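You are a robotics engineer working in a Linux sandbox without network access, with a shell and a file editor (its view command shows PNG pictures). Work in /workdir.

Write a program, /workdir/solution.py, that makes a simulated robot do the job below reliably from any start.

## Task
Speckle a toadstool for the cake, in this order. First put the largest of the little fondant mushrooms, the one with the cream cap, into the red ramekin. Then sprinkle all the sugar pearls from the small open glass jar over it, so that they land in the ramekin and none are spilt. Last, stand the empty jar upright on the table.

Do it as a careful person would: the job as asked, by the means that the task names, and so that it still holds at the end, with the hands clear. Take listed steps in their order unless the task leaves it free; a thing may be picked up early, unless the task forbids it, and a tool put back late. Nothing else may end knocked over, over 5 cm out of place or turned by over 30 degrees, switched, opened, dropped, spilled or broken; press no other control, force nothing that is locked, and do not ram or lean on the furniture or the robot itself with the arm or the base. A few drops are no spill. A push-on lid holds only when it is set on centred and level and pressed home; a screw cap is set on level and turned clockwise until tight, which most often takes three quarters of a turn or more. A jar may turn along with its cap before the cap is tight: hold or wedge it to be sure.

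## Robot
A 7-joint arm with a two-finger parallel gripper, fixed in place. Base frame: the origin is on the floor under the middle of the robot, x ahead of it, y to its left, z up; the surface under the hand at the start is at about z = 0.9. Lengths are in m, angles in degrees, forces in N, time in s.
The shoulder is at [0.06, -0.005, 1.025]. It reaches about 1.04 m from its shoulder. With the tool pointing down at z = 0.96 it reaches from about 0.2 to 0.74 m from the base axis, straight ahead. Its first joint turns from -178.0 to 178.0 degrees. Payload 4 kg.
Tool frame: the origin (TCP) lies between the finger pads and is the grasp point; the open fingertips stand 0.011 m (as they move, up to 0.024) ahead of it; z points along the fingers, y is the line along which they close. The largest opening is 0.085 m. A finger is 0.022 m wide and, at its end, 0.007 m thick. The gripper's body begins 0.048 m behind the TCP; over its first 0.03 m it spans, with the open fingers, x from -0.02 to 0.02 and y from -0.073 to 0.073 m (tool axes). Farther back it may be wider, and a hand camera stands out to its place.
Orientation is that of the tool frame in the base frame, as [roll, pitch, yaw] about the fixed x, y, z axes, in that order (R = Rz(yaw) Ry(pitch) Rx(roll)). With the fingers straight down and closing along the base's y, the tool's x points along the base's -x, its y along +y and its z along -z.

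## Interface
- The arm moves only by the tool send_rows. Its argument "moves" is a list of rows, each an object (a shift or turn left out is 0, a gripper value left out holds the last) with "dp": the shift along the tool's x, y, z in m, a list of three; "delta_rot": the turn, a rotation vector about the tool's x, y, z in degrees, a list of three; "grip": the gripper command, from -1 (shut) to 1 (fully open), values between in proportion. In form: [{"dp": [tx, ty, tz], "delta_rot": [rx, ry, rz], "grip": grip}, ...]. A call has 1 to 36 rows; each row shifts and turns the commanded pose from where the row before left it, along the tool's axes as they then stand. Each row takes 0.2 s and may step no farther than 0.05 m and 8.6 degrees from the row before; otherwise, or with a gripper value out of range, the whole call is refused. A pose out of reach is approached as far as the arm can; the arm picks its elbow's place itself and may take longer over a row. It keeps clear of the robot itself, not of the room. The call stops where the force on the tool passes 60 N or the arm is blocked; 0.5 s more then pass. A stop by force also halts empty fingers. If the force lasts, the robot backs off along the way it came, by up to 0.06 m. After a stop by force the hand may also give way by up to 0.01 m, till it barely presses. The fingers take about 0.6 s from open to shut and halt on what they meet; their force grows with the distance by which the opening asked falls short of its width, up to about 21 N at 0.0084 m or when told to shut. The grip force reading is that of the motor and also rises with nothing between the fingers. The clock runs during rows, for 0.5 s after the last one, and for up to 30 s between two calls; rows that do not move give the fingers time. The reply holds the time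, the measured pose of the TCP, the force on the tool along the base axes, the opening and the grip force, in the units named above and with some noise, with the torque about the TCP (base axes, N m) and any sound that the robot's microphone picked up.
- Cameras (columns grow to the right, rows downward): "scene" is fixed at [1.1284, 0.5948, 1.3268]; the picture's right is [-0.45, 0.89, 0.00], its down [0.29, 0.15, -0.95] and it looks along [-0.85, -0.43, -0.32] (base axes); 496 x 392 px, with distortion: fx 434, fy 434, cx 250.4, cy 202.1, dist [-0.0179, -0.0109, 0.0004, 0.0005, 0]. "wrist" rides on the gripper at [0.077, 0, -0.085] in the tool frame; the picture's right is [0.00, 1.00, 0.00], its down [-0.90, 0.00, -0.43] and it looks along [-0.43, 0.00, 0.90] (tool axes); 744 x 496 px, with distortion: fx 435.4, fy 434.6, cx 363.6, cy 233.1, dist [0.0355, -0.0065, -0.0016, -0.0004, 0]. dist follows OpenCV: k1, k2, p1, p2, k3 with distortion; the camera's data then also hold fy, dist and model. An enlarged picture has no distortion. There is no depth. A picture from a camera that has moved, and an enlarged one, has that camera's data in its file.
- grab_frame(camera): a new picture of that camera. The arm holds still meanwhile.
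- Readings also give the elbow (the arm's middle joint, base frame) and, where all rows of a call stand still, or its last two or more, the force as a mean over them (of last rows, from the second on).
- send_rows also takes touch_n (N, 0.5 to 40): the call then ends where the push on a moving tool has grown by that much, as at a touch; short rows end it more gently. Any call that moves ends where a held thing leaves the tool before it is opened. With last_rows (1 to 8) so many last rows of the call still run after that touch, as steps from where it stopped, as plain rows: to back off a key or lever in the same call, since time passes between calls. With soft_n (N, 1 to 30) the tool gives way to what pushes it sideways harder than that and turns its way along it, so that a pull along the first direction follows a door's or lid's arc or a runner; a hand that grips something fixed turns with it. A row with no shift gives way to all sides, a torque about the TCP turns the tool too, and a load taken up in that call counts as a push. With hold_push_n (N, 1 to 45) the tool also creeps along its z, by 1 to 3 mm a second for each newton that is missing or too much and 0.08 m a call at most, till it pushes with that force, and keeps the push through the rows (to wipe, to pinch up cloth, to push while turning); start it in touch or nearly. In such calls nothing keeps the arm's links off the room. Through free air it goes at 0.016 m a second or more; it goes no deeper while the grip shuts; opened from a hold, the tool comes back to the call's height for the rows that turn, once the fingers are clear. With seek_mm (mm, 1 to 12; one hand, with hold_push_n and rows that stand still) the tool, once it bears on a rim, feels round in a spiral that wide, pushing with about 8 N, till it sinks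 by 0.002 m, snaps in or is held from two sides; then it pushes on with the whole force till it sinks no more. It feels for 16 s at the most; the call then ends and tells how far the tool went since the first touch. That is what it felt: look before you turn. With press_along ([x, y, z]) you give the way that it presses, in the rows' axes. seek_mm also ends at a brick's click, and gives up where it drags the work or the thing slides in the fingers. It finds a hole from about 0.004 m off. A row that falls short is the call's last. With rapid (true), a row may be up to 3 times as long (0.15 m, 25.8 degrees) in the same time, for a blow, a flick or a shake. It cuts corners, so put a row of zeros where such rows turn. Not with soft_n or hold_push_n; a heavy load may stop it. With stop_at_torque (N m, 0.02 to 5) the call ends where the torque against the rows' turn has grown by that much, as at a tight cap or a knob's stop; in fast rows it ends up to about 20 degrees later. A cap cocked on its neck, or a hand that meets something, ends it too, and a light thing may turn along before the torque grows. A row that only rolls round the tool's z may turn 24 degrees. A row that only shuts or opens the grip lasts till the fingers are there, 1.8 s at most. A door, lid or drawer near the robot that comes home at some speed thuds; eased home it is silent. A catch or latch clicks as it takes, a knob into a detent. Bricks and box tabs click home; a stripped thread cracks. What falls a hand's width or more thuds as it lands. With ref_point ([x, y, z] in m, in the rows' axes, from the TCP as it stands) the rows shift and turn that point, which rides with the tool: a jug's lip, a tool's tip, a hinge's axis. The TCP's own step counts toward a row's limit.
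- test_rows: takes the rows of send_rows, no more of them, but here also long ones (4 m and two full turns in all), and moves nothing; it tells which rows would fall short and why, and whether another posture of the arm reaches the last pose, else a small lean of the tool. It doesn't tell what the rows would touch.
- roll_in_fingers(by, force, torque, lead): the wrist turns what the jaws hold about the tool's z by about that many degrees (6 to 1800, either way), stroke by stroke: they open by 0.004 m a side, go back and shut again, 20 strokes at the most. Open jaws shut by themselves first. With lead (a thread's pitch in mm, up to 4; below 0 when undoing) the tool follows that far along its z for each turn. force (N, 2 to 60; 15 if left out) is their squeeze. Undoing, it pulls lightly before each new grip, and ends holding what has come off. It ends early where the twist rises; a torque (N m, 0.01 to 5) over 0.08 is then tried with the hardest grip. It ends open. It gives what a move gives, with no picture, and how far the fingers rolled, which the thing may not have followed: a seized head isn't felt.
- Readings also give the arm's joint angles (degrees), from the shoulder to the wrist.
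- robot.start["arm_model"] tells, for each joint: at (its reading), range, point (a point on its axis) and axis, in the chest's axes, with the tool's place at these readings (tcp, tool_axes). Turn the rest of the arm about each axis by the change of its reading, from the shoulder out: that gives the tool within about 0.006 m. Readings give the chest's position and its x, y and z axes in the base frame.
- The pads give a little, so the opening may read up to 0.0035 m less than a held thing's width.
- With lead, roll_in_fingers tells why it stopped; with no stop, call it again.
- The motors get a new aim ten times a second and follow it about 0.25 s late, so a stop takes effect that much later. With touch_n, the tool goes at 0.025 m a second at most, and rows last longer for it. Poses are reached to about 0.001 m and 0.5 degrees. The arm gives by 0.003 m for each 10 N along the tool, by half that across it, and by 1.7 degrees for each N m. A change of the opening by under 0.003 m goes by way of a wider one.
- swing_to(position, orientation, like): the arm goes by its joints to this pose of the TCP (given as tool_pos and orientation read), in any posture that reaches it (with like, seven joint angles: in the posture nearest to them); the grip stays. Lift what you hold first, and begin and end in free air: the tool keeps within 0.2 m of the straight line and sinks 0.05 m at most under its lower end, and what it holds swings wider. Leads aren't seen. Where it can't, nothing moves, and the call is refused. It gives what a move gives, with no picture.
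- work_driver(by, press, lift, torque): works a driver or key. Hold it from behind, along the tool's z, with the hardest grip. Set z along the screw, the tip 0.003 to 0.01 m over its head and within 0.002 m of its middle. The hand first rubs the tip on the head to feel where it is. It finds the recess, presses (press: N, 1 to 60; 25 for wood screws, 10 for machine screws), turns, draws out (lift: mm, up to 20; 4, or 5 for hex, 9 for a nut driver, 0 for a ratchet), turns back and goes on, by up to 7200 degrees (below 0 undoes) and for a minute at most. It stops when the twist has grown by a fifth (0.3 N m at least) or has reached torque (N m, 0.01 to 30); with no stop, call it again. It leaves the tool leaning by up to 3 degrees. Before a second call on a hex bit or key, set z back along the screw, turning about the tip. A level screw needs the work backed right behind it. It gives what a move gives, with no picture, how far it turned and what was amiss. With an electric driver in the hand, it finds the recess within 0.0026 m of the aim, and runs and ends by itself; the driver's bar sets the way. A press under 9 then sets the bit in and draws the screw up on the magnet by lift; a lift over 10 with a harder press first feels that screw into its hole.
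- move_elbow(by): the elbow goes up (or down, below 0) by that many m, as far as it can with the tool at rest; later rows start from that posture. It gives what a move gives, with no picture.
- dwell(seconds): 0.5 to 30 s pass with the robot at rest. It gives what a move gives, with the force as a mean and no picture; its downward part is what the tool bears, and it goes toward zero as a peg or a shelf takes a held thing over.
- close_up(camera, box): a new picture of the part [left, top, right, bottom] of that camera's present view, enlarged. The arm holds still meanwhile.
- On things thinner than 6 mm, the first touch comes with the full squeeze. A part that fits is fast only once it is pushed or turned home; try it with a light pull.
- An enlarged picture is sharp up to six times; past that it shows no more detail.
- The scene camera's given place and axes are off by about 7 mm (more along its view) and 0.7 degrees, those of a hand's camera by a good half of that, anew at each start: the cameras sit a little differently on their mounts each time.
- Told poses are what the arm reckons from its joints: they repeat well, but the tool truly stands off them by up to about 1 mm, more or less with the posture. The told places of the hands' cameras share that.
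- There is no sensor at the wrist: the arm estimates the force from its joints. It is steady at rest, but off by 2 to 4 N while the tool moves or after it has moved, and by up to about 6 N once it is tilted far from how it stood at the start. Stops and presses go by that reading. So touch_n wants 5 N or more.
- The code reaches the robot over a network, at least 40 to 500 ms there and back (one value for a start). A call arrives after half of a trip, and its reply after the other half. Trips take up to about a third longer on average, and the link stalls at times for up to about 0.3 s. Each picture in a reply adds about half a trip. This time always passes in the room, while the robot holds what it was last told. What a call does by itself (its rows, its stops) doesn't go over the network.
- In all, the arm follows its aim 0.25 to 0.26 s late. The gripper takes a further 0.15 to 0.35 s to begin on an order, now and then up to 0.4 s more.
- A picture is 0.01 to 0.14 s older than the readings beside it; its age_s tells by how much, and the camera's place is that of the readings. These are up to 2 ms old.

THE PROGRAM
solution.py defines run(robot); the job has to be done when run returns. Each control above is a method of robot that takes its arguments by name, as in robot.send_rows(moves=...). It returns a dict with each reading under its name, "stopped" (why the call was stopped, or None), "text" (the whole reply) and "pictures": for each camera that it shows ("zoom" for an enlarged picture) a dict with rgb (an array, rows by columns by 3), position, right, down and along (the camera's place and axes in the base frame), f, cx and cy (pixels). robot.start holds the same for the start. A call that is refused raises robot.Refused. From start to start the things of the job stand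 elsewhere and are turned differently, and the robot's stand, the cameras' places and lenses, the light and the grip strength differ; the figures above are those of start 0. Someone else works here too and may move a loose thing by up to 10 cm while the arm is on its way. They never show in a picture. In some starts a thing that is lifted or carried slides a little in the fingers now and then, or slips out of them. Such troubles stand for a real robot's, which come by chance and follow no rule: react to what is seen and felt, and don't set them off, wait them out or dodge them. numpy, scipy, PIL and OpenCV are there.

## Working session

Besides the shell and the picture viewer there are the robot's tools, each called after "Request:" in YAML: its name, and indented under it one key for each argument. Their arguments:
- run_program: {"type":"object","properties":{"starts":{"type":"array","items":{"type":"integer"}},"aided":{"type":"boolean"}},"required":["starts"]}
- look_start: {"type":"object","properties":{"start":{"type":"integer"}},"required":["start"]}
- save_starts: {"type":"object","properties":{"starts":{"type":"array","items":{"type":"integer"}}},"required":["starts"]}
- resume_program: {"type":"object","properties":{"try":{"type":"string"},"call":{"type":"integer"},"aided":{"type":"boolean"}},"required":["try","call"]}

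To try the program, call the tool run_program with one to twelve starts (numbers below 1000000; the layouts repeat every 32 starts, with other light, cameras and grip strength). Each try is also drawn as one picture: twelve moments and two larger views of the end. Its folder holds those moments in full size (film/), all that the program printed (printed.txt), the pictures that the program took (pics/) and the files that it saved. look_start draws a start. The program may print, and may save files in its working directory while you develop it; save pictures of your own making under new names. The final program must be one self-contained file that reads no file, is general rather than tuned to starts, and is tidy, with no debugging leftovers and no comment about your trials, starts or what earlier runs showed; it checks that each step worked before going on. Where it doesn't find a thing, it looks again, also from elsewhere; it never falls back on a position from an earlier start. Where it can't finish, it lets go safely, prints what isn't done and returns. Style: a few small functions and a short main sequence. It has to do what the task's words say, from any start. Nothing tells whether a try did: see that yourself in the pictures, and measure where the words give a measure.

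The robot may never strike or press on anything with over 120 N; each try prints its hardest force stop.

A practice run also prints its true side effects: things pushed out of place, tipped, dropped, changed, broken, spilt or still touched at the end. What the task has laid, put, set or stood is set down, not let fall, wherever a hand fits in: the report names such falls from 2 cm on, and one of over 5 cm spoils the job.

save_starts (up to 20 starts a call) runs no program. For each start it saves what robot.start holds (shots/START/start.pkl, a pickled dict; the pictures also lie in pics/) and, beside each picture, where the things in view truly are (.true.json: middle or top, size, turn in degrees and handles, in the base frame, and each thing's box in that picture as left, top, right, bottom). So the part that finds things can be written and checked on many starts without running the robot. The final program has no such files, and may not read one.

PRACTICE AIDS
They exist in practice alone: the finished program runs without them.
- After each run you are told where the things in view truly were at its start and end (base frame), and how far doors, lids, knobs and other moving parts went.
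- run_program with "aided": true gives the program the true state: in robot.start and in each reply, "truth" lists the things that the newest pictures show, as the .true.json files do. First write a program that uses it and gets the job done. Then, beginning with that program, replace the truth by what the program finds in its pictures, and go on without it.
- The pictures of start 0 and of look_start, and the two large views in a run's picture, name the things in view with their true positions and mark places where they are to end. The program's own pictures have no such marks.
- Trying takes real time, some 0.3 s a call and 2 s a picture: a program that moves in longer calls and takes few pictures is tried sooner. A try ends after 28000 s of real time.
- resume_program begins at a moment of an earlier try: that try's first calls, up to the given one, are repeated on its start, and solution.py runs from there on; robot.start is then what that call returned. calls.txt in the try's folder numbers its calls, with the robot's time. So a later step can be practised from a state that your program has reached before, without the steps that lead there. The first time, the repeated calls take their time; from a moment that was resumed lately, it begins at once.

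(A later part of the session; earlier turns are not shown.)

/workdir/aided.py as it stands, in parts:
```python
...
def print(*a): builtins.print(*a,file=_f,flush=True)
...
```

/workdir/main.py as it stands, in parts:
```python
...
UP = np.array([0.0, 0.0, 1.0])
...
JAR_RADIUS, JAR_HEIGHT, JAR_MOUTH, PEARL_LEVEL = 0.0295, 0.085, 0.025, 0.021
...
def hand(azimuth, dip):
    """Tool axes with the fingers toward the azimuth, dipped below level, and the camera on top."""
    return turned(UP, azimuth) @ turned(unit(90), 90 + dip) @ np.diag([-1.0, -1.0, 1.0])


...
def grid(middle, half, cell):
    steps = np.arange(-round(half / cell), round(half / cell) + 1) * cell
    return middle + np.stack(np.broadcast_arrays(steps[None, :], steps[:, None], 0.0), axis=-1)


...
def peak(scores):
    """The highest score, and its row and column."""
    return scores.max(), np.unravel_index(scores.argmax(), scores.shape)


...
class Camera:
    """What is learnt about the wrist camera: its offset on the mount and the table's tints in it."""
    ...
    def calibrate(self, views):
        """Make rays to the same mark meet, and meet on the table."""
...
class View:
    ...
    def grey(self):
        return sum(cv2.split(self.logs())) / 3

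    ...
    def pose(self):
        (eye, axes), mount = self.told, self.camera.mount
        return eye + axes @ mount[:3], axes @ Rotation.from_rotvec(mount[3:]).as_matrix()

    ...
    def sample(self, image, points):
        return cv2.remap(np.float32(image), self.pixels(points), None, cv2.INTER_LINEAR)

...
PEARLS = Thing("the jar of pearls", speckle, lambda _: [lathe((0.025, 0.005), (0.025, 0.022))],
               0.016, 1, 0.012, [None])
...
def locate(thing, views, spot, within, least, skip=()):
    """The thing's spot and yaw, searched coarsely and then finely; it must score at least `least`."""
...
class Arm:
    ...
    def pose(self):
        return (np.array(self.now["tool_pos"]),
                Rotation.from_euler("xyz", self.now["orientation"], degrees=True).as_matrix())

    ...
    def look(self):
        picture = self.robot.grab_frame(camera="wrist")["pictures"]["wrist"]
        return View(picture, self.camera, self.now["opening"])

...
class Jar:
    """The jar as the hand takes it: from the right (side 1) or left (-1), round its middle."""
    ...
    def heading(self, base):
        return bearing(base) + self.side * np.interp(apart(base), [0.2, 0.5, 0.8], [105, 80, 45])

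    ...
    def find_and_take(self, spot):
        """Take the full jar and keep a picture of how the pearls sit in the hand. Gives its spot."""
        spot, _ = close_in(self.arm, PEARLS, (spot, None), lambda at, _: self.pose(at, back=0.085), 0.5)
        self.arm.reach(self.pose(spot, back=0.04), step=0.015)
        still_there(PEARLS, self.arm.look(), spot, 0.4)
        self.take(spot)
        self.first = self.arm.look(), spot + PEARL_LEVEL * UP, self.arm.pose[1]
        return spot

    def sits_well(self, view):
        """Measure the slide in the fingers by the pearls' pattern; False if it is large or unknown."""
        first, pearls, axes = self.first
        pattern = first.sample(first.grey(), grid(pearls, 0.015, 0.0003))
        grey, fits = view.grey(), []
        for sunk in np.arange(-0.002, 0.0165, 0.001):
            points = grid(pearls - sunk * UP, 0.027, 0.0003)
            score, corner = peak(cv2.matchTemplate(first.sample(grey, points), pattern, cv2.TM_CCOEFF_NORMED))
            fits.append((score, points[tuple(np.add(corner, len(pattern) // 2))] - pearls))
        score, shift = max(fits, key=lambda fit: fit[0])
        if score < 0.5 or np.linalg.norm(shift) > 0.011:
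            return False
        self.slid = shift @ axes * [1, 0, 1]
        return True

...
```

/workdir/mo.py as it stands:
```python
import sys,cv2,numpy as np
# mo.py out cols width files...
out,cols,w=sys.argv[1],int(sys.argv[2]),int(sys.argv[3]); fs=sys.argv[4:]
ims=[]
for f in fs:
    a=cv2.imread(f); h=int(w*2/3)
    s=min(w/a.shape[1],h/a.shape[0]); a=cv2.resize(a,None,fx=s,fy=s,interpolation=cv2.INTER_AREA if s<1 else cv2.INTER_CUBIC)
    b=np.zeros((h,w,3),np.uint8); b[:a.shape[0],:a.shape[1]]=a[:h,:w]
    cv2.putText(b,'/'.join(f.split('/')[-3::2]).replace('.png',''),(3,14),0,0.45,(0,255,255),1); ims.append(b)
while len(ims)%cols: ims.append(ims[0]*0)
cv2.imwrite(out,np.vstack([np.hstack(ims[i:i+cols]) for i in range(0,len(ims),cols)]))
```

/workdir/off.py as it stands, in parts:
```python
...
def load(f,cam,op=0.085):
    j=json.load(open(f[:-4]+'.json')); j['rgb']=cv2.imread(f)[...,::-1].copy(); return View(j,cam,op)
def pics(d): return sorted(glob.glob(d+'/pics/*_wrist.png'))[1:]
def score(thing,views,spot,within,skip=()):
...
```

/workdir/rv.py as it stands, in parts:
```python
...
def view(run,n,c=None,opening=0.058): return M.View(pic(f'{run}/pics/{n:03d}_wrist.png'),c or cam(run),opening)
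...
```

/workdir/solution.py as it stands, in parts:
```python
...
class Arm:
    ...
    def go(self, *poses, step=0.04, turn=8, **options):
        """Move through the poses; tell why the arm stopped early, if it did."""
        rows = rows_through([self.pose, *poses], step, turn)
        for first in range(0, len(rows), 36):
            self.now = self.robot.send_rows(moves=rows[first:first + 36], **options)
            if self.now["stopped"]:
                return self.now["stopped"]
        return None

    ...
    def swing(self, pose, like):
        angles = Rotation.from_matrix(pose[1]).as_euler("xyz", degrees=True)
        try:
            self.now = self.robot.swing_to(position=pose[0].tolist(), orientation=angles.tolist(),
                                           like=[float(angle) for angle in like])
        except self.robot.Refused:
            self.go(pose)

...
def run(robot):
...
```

View /workdir/m.png

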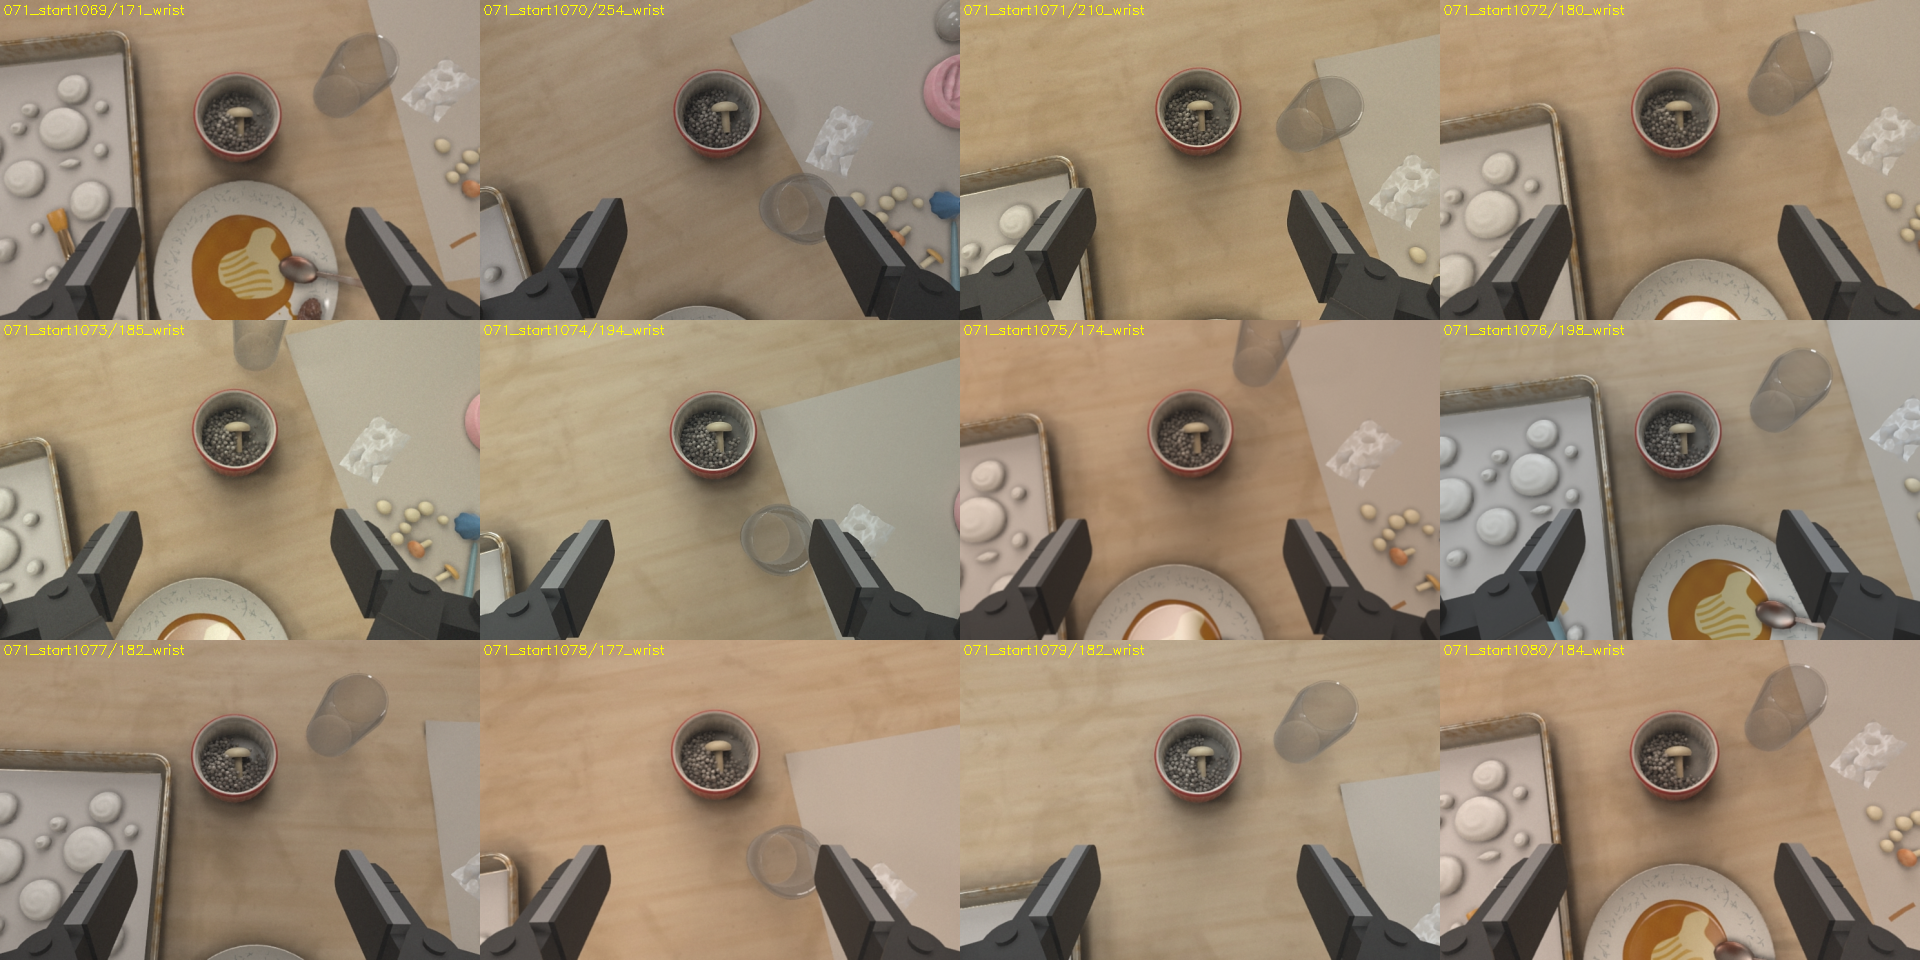

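View /workdir/m2.png

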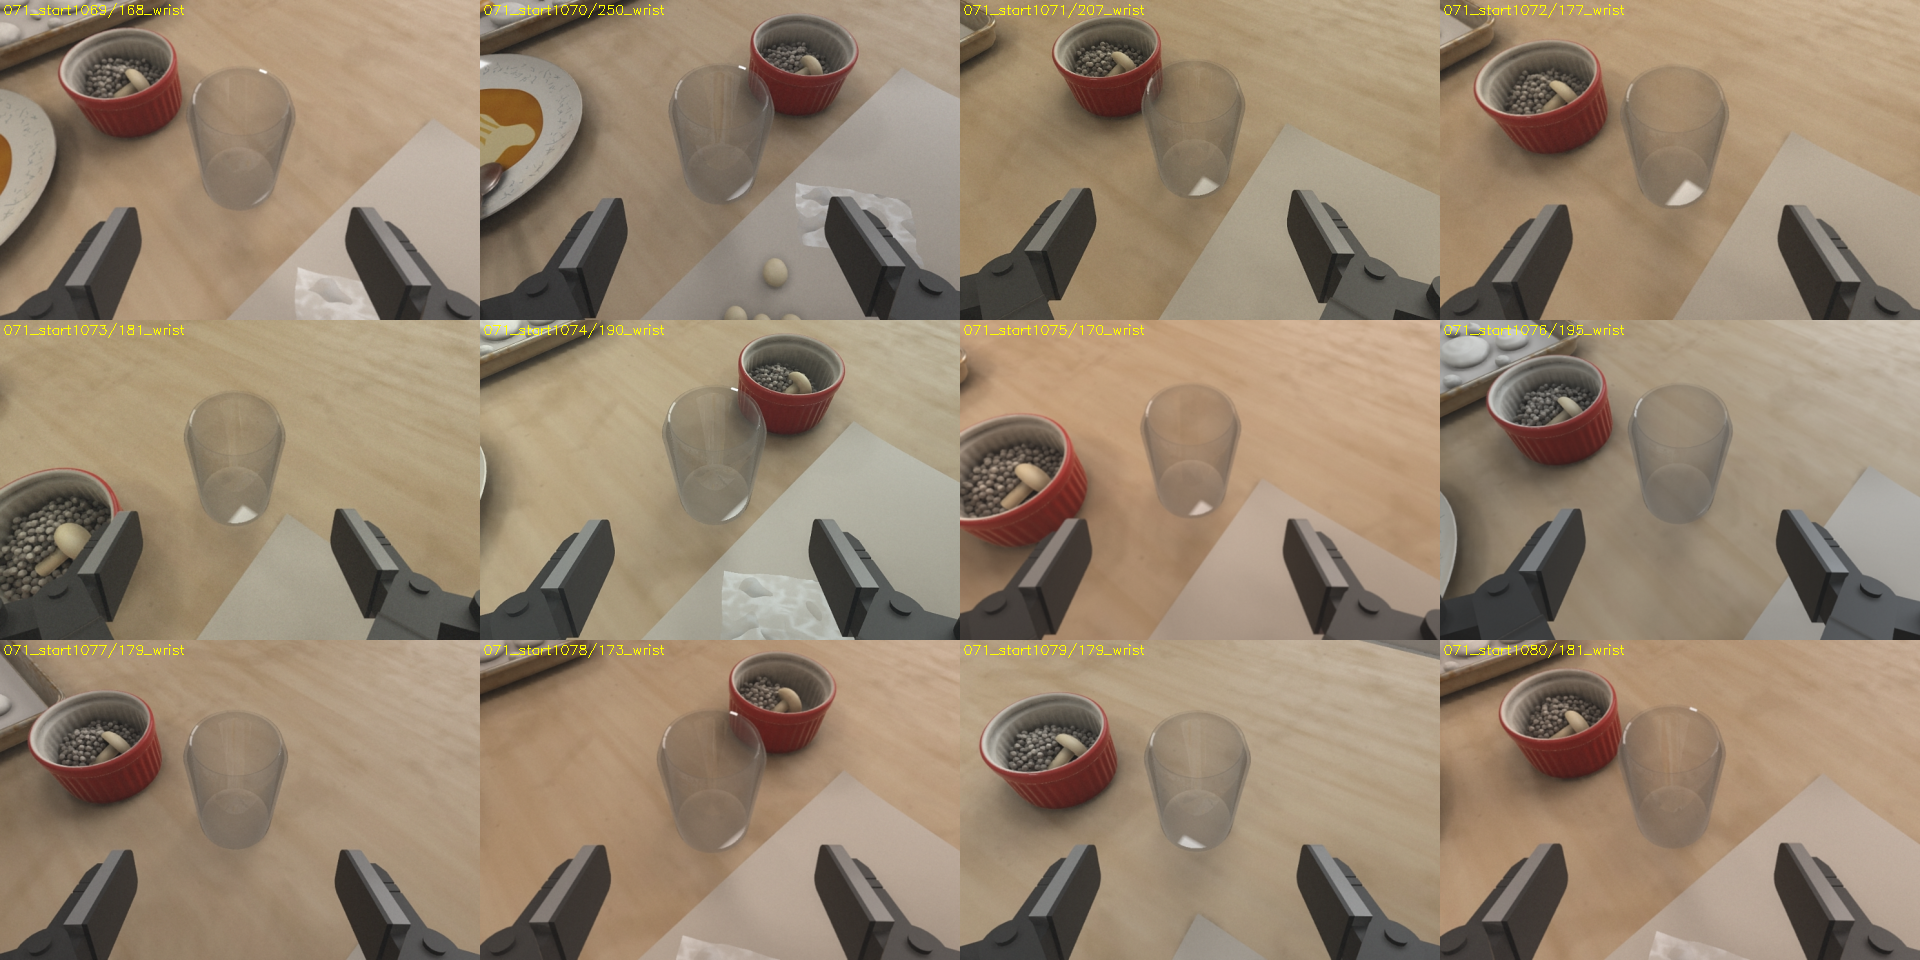

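```bash
cd /workdir && python - <<'EOF'
import glob,subprocess
out=[]
for s in (1071,1073,1074,1080):
    d=f'runs/071_start{s}'
    calls=[l.split()[3] for l in open(d+'/calls.txt')]
    code=''.join({'send_rows':'.','swing_to':'W'}.get(c,c[0]) for c in calls)
    k=code.index('g....g.g..g')
    n=code[:k].count('g')
    fs=sorted(glob.glob(d+'/pics/*_wrist.png'))[1:]
    out+=[fs[n-1],fs[n],fs[n+1],fs[n+3]]
subprocess.run(['python','mo.py','m.png','4','480']+out)
EOF
md5sum solution.py runs/071_start1080/solution.py; grep -nE "open\(|truth|import (os|sys|pickle|json)|start [0-9]|TODO" solution.py; awk 'length>120' solution.py | wc -l
```

```text
a1671b0090e942a6b2ed36281b2eecaf  solution.py
a1671b0090e942a6b2ed36281b2eecaf  runs/071_start1080/solution.py
0
```

View /workdir/m.png

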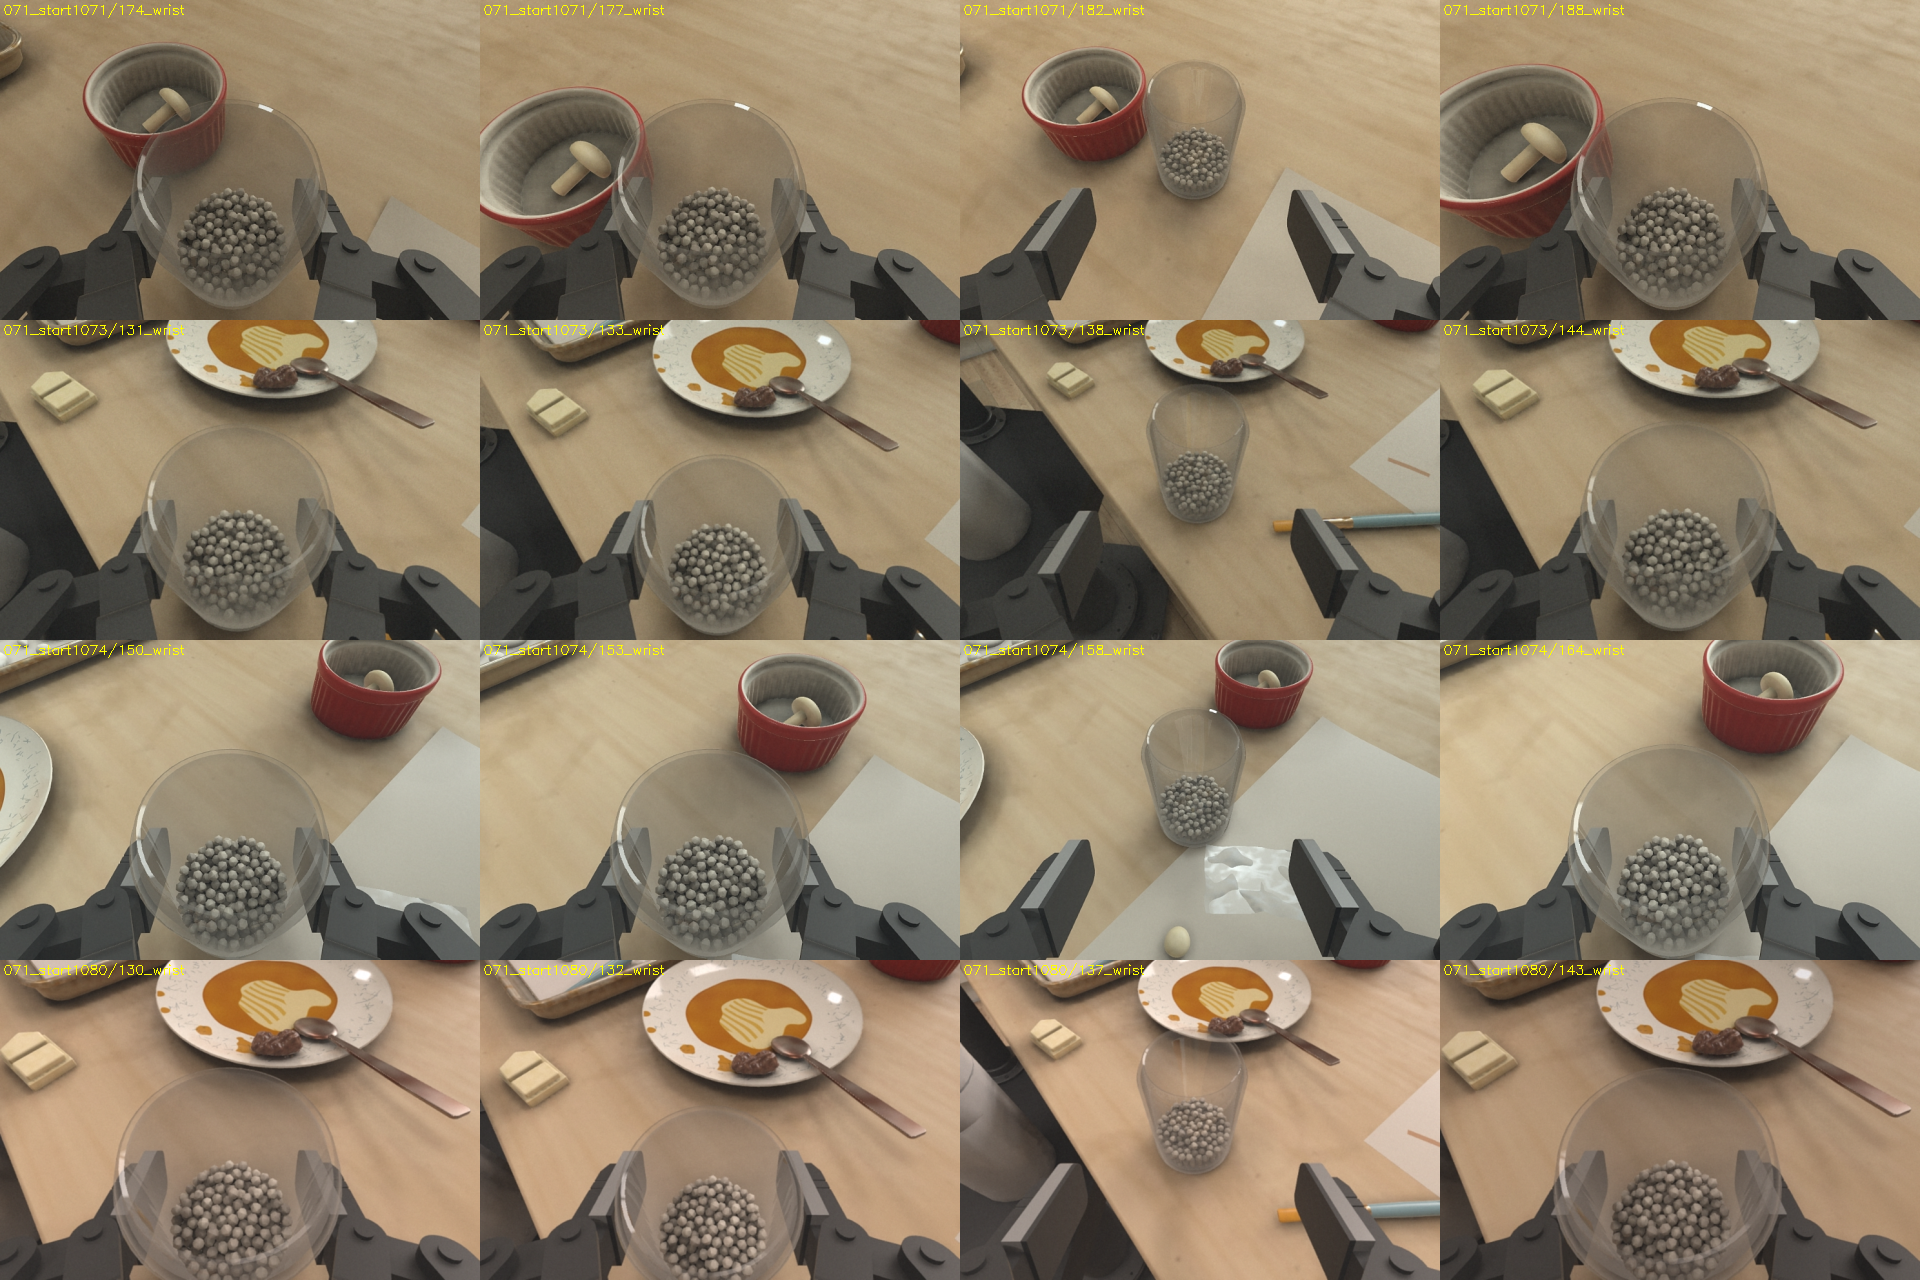

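```bash
cd /workdir && cat > sl.py <<'EOF'
import sys,glob,json
from off import *
def fit(first,pearls,view):
    pattern=first.sample(first.grey(),grid(pearls,0.015,0.0003)); grey=view.grey(); fits=[]
    for sunk in np.arange(-0.002,0.0165,0.001):
        P=grid(pearls-sunk*UP,0.027,0.0003)
        sc,c=peak(cv2.matchTemplate(first.sample(grey,P),pattern,cv2.TM_CCOEFF_NORMED))
        fits.append((sc,P[tuple(np.add(c,len(pattern)//2))]-pearls))
    return max(fits,key=lambda f:f[0])
for d in sys.argv[1:]:
    calls=[l.split()[3] for l in open(d+'/calls.txt')]
    code=''.join({'send_rows':'.','swing_to':'W'}.get(c,c[0]) for c in calls)
    fs=pics(d); cam=Camera(); cam.calibrate([load(f,cam) for f in fs[:12]])
    k=code.index('W.g.g.g..g')+9; n=code[:k].count('g')
    spot,_=locate(PEARLS,[load(fs[n-2],cam)],np.r_[load(fs[n],cam).pose[0][:2],.9],.12,.3)
    first=load(fs[n],cam,.058); p=spot+PEARL_LEVEL*UP; prev=first; line=[];line2=[]
    while code[k+1:k+3]=='.g':
        k+=2; n+=1; v=load(fs[n],cam,.058)
        sc,sh=fit(first,p,v); line.append(f'{sc:.2f}/{np.linalg.norm(sh)*1e3:4.1f}')
        w=load(fs[n-1],cam,.058); w.told=first.told
        sc,sh=fit(w,p,v); line2.append(f'{sc:.2f}/{np.linalg.norm(sh)*1e3:4.1f}')
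    print(d[5:],'first',' '.join(line)); print(' '*13,'prev ',' '.join(line2))
EOF
python sl.py runs/071_* runs/070_start105* runs/070_start106[02345]
```

```text
071_start1069 first 1.00/ 0.0 0.99/ 0.0 0.98/ 0.0 0.97/ 1.1 0.97/ 0.0 0.96/ 1.0 0.96/ 1.0 0.97/ 0.0 0.97/ 0.0 0.95/ 0.0 0.96/ 0.0 0.15/18.3
              prev  1.00/ 0.0 0.99/ 0.0 0.99/ 0.0 0.98/ 1.1 0.98/ 1.1 0.98/ 1.0 0.99/ 0.0 0.98/ 1.0 1.00/ 0.0 0.98/ 0.0 0.98/ 0.0 0.12/18.3
071_start1070 first 0.99/ 0.0 0.98/ 0.0 0.97/ 0.0 0.96/ 0.0 0.96/ 0.0 0.95/ 0.0 0.94/ 0.0 0.94/ 0.0 0.93/ 0.0 0.94/ 0.0 0.93/ 1.0 0.19/17.1
              prev  0.99/ 0.0 0.98/ 0.0 0.98/ 0.0 0.99/ 0.0 0.99/ 0.0 0.99/ 0.0 0.99/ 0.0 0.99/ 0.0 0.98/ 0.0 0.99/ 0.0 0.99/ 0.0 0.19/17.2
071_start1071 first 0.99/ 0.0 0.96/ 1.0 0.96/ 0.0 0.95/ 0.0 0.94/ 0.0 0.91/ 1.4 0.78/ 1.0 0.78/ 0.0 0.78/ 0.3 0.78/ 0.3 0.77/ 0.3 0.78/ 1.0 0.39/ 1.3
              prev  0.99/ 0.0 0.97/ 1.0 0.97/ 0.0 0.97/ 1.0 0.97/ 0.0 0.95/ 1.4 0.80/ 0.7 0.96/ 1.1 0.96/ 1.1 0.97/ 1.1 0.98/ 0.0 0.97/ 1.1 0.58/ 0.6
071_start1072 first 0.99/ 0.0 0.99/ 0.0 0.98/ 0.0 0.98/ 0.0 0.98/ 0.0 0.98/ 0.0 0.98/ 0.0 0.98/ 0.0 0.97/ 0.0 0.96/ 0.0 0.95/ 0.3 0.96/ 0.0 0.17/12.8
              prev  0.99/ 0.0 0.99/ 0.0 0.99/ 0.0 0.99/ 0.0 0.99/ 0.0 0.99/ 0.0 0.99/ 0.0 0.99/ 0.0 0.99/ 0.0 0.99/ 0.0 0.98/ 0.3 0.98/ 0.3 0.19/12.8
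071_start1073 first 0.87/16.0
              prev  0.87/16.0
071_start1074 first 1.00/ 0.0 0.99/ 0.0 0.97/ 0.0 0.60/ 1.1 0.59/ 1.1 0.60/ 1.1 0.59/ 1.1 0.59/ 1.1 0.33/ 0.6
              prev  1.00/ 0.0 0.99/ 0.0 0.97/ 0.0 0.60/ 0.6 0.99/ 0.0 1.00/ 0.0 1.00/ 0.0 0.99/ 0.0 0.70/ 0.3
071_start1075 first 1.00/ 0.0 0.99/ 0.0 0.99/ 0.0 0.98/ 0.0 0.73/ 1.1 0.72/ 1.2 0.72/ 1.2 0.72/ 1.1 0.72/ 1.1 0.72/ 1.1 0.72/ 1.1 0.22/17.2
              prev  1.00/ 0.0 0.99/ 0.0 0.99/ 0.0 0.99/ 0.0 0.75/ 1.1 0.99/ 0.0 1.00/ 0.0 0.99/ 0.0 0.99/ 0.0 0.99/ 0.0 1.00/ 0.0 0.16/17.6
071_start1076 first 1.00/ 0.0 0.98/ 0.0 0.97/ 0.0 0.96/ 1.1 0.96/ 0.0 0.95/ 0.0 0.95/ 0.0 0.96/ 0.0 0.96/ 0.0 0.95/ 0.0 0.94/ 0.0 0.95/ 0.0 0.94/ 0.3 0.18/ 5.1
              prev  1.00/ 0.0 0.98/ 0.0 0.98/ 0.0 0.98/ 0.0 0.98/ 1.1 0.99/ 0.0 1.00/ 0.0 0.98/ 0.0 0.99/ 0.0 0.99/ 0.0 0.97/ 1.2 0.97/ 1.1 0.97/ 0.3 0.15/ 5.1
071_start1077 first 0.99/ 0.0 0.99/ 0.0 0.99/ 0.0 0.98/ 0.0 0.97/ 0.0 0.97/ 0.0 0.97/ 0.0 0.97/ 0.0 0.97/ 0.0 0.95/ 0.0 0.96/ 0.0 0.96/ 0.0 0.96/ 0.0 0.96/ 0.0 0.17/15.0
              prev  0.99/ 0.0 0.99/ 0.0 0.99/ 0.0 0.98/ 0.0 0.99/ 0.0 0.99/ 0.0 0.99/ 0.0 0.97/ 1.0 0.98/ 0.0 0.98/ 0.0 0.98/ 0.0 0.99/ 0.0 0.99/ 0.0 0.99/ 0.0 0.19/14.9
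071_start1078 first 0.99/ 0.0 0.97/ 1.0 0.97/ 0.0 0.97/ 0.0 0.96/ 0.3 0.96/ 0.0 0.95/ 1.0 0.95/ 1.1 0.95/ 1.1 0.95/ 1.1 0.95/ 0.0 0.94/ 0.3 0.93/ 0.6 0.94/ 0.3 0.21/13.6
              prev  0.99/ 0.0 0.97/ 1.0 0.98/ 1.0 0.99/ 0.0 0.98/ 0.3 0.98/ 0.3 0.98/ 1.0 0.97/ 1.0 0.99/ 0.0 0.98/ 0.4 0.98/ 1.1 0.97/ 1.2 0.96/ 1.6 0.97/ 0.4 0.21/13.4
071_start1079 first 1.00/ 0.0 0.99/ 0.0 0.99/ 0.0 0.98/ 0.0 0.97/ 0.0 0.97/ 0.0 0.97/ 0.0 0.97/ 0.0 0.97/ 0.0 0.96/ 0.0 0.95/ 0.0 0.95/ 0.0 0.94/ 0.0 0.94/ 0.0 0.18/11.0
              prev  1.00/ 0.0 0.99/ 0.0 0.99/ 0.0 0.99/ 0.0 1.00/ 0.0 0.99/ 0.0 0.99/ 0.0 1.00/ 0.0 1.00/ 0.0 0.99/ 0.0 0.99/ 0.0 0.99/ 0.0 0.99/ 0.0 0.99/ 0.0 0.19/11.0
071_start1080 first 0.71/16.0
              prev  0.71/16.0
070_start1056 first 1.00/ 0.0 0.99/ 0.0 0.98/ 0.0 0.97/ 0.0 0.96/ 0.0 0.93/ 1.0 0.97/ 0.0 0.96/ 0.0 0.95/ 0.0 0.95/ 0.0 0.95/ 0.0 0.95/ 0.0 0.95/ 0.0 0.95/ 0.0 0.20/15.1
              prev  1.00/ 0.0 0.99/ 0.0 0.98/ 0.0 0.99/ 0.0 0.99/ 0.0 0.97/ 1.0 0.96/ 1.0 1.00/ 0.0 0.99/ 0.0 0.99/ 0.0 0.99/ 0.0 0.99/ 0.0 0.99/ 0.0 1.00/ 0.0 0.19/10.8
070_start1057 first 0.99/ 0.0 0.99/ 0.0 0.87/ 1.0 0.88/ 1.2 0.77/ 4.7 0.77/ 4.7 0.33/ 9.1
              prev  0.99/ 0.0 0.99/ 0.0 0.88/ 1.0 0.99/ 0.0 0.93/ 5.0 0.99/ 0.0 0.96/ 4.7
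070_start1058 first 1.00/ 0.0 0.99/ 0.0 0.99/ 0.0 0.98/ 0.0 0.98/ 0.0 0.98/ 0.0 0.98/ 0.0 0.98/ 0.0 0.97/ 0.0 0.97/ 0.0 0.96/ 0.0 0.96/ 0.0 0.15/ 4.4
              prev  1.00/ 0.0 0.99/ 0.0 0.99/ 0.0 0.99/ 0.0 1.00/ 0.0 0.99/ 0.0 1.00/ 0.0 0.99/ 0.0 0.99/ 0.0 0.99/ 0.0 0.99/ 0.0 1.00/ 0.0 0.15/ 4.4
070_start1059 first 1.00/ 0.0 0.99/ 0.0 0.98/ 0.0 0.97/ 0.0 0.97/ 0.0 0.97/ 0.0 0.97/ 0.0 0.97/ 0.0 0.97/ 0.0 0.96/ 0.0 0.96/ 0.0 0.96/ 0.0 0.96/ 0.0 0.95/ 0.0 0.95/ 0.0 0.20/11.0
              prev  1.00/ 0.0 0.99/ 0.0 0.99/ 0.0 0.98/ 0.0 0.99/ 0.0 1.00/ 0.0 0.99/ 0.0 0.99/ 0.0 0.99/ 0.0 0.99/ 0.0 0.99/ 0.0 0.99/ 0.0 0.99/ 0.0 0.99/ 0.0 0.99/ 0.0 0.20/11.5
070_start1060 first 0.99/ 0.0 0.98/ 0.0 0.97/ 0.0 0.97/ 0.0 0.97/ 0.0 0.96/ 0.0 0.96/ 0.0 0.77/ 4.0 0.76/ 4.0 0.73/ 9.1 0.73/ 9.1 0.73/ 9.1 0.74/ 9.1 0.22/ 6.5
              prev  0.99/ 0.0 0.98/ 0.0 0.99/ 0.0 0.99/ 0.0 0.98/ 0.0 0.99/ 0.0 0.99/ 0.0 0.80/ 3.0 0.98/ 0.0 0.96/ 5.2 0.99/ 0.0 0.98/ 0.0 0.99/ 0.0 0.20/ 4.3
070_start1062 first 1.00/ 0.0 0.80/ 0.7 0.79/ 0.4 0.79/ 0.6 0.80/ 0.3 0.79/ 0.7 0.79/ 0.7 0.79/ 0.6 0.78/ 0.7 0.78/ 0.7 0.79/ 0.7 0.17/19.3
              prev  1.00/ 0.0 0.80/ 0.7 0.99/ 0.0 0.99/ 0.0 0.97/ 0.3 0.96/ 0.3 0.99/ 0.0 0.98/ 0.0 0.97/ 0.3 0.99/ 0.0 0.99/ 0.0 0.17/13.1
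070_start1063 first 0.99/ 0.0 0.97/ 0.0 0.96/ 1.0 0.97/ 0.0 0.96/ 0.0 0.96/ 0.0 0.95/ 0.3 0.97/ 0.0 0.96/ 0.0 0.95/ 0.3 0.95/ 0.0 0.96/ 0.0 0.18/ 5.7
              prev  0.99/ 0.0 0.97/ 0.0 0.97/ 1.0 0.98/ 0.0 0.99/ 0.0 0.99/ 0.0 0.98/ 0.3 0.97/ 0.3 0.98/ 0.0 0.96/ 0.6 0.97/ 0.3 0.99/ 0.0 0.20/ 5.4
070_start1064 first 1.00/ 0.0 0.99/ 0.0 0.99/ 0.0 0.99/ 0.0 0.99/ 0.0 0.98/ 0.0 0.98/ 0.0 0.98/ 0.0 0.98/ 0.0 0.97/ 0.0 0.97/ 0.0 0.19/15.3
              prev  1.00/ 0.0 0.99/ 0.0 0.99/ 0.0 1.00/ 0.0 0.99/ 0.0 1.00/ 0.0 1.00/ 0.0 0.99/ 0.0 0.99/ 0.0 0.99/ 0.0 1.00/ 0.0 0.18/15.3
070_start1065 first 1.00/ 0.0 0.98/ 0.0 0.98/ 0.0 0.98/ 0.0 0.97/ 0.0 0.97/ 0.0 0.97/ 0.0 0.97/ 0.0 0.97/ 0.0 0.96/ 0.0 0.96/ 0.0 0.96/ 0.0 0.20/11.3
              prev  1.00/ 0.0 0.98/ 0.0 0.98/ 0.0 0.99/ 0.0 0.99/ 0.0 1.00/ 0.0 0.99/ 0.0 0.99/ 0.0 0.99/ 0.0 0.99/ 0.0 0.99/ 0.0 1.00/ 0.0 0.21/11.6
```

```bash
cd /workdir && python - <<'EOF'
s=open('main.py').read()
def rep(a,b):
    global s
    assert s.count(a)==1,(s.count(a),a)
    s=s.replace(a,b)
rep('''        self.first = self.arm.look(), spot + PEARL_LEVEL * UP, self.arm.pose[1]
        return spot
''','''        view = self.arm.look()
        self.first = view, spot + PEARL_LEVEL * UP, self.arm.pose[1]
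        self.note_pattern(view, np.zeros(3))
        return spot

    def note_pattern(self, view, shift):
        first, pearls, _ = self.first
        self.pattern = first.sample(view.grey(), grid(pearls + shift, 0.015, 0.0003))
''')
rep('''        first, pearls, axes = self.first
        pattern = first.sample(first.grey(), grid(pearls, 0.015, 0.0003))
''','''        (first, pearls, axes), pattern = self.first, self.pattern
''')
rep('''        if score < 0.5 or np.linalg.norm(shift) > 0.011:
            return False
''','''        if score < 0.4 or np.linalg.norm(shift) > 0.011:
            return False
        if score < 0.85:  # the pearls have settled
            self.note_pattern(view, shift)
''')
open('main.py','w').write(s)
EOF
sed -n '/def find_and_take/,/def set_down/p' main.py
cat > sl2.py <<'EOF'
import sys,glob,json
from off import *
for d in sys.argv[1:]:
    calls=[l.split()[3] for l in open(d+'/calls.txt')]
    code=''.join({'send_rows':'.','swing_to':'W'}.get(c,c[0]) for c in calls)
    fs=pics(d); cam=Camera(); cam.calibrate([load(f,cam) for f in fs[:12]])
    k=code.index('W.g.g.g..g')+9; n=code[:k].count('g')
    spot,_=locate(PEARLS,[load(fs[n-2],cam)],np.r_[load(fs[n],cam).pose[0][:2],.9],.12,.3)
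    jar=Jar(None,1); v=load(fs[n],cam,.058); jar.first=v,spot+PEARL_LEVEL*UP,hand(jar.heading(spot),30); jar.note_pattern(v,np.zeros(3)); line=[]
    while code[k+1:k+3]=='.g' and code[k+3:k+7]!='...d':
        k+=2; n+=1; ok=jar.sits_well(load(fs[n],cam,.058)); line.append(f'{np.linalg.norm(jar.slid)*1e3:.1f}' if ok else 'SLIP')
    print(d[5:],' '.join(line))
EOF
python sl2.py runs/071_start107[01345] runs/071_start1080 runs/070_start1057 runs/070_start106[02]
```

```text
    def find_and_take(self, spot):
        """Take the full jar and keep a picture of how the pearls sit in the hand. Gives its spot."""
        spot, _ = close_in(self.arm, PEARLS, (spot, None), lambda at, _: self.pose(at, back=0.085), 0.5)
        self.arm.reach(self.pose(spot, back=0.04), step=0.015)
        still_there(PEARLS, self.arm.look(), spot, 0.4)
        self.take(spot)
        view = self.arm.look()
        self.first = view, spot + PEARL_LEVEL * UP, self.arm.pose[1]
        self.note_pattern(view, np.zeros(3))
        return spot

    def note_pattern(self, view, shift):
        first, pearls, _ = self.first
        self.pattern = first.sample(view.grey(), grid(pearls + shift, 0.015, 0.0003))

    def sits_well(self, view):
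        """Measure the slide in the fingers by the pearls' pattern; False if it is large or unknown."""
        (first, pearls, axes), pattern = self.first, self.pattern
        grey, fits = view.grey(), []
        for sunk in np.arange(-0.002, 0.0165, 0.001):
            points = grid(pearls - sunk * UP, 0.027, 0.0003)
            score, corner = peak(cv2.matchTemplate(first.sample(grey, points), pattern, cv2.TM_CCOEFF_NORMED))
            fits.append((score, points[tuple(np.add(corner, len(pattern) // 2))] - pearls))
        score, shift = max(fits, key=lambda fit: fit[0])
        if score < 0.4 or np.linalg.norm(shift) > 0.011:
            return False
        if score < 0.85:  # the pearls have settled
            self.note_pattern(view, shift)
        self.slid = shift @ axes * [1, 0, 1]
        return True

    def set_down(self):
071_start1070 0.0 0.0 0.0 0.0 0.0 0.0 0.0 0.0 0.0 0.0 1.0
071_start1071 0.0 1.0 0.0 0.0 0.0 1.4 1.0 2.1 1.0 0.1 2.1 1.0 1.3
071_start1073 SLIP
071_start1074 0.0 0.0 0.0 1.0 1.0 1.0 1.0 1.0 2.0
071_start1075 0.0 0.0 0.0 0.0 1.0 1.0 1.0 1.0 1.0 1.0 1.0
071_start1080 SLIP
070_start1057 0.0 0.0 1.0 1.2 4.7 4.7 SLIP
070_start1060 0.0 0.0 0.0 0.0 0.0 0.0 0.0 4.0 4.0 9.1 9.1 10.0 9.1
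070_start1062 0.0 0.6 0.6 0.6 0.3 0.6 0.6 0.6 0.6 0.6 0.6
```

```bash
cd /workdir && cp main.py solution.py && cp main.py main_v6.py && md5sum solution.py && awk 'length>120' solution.py | wc -l
```

```text
c6228860380707b112ad37353b224f4d  solution.py
0
```

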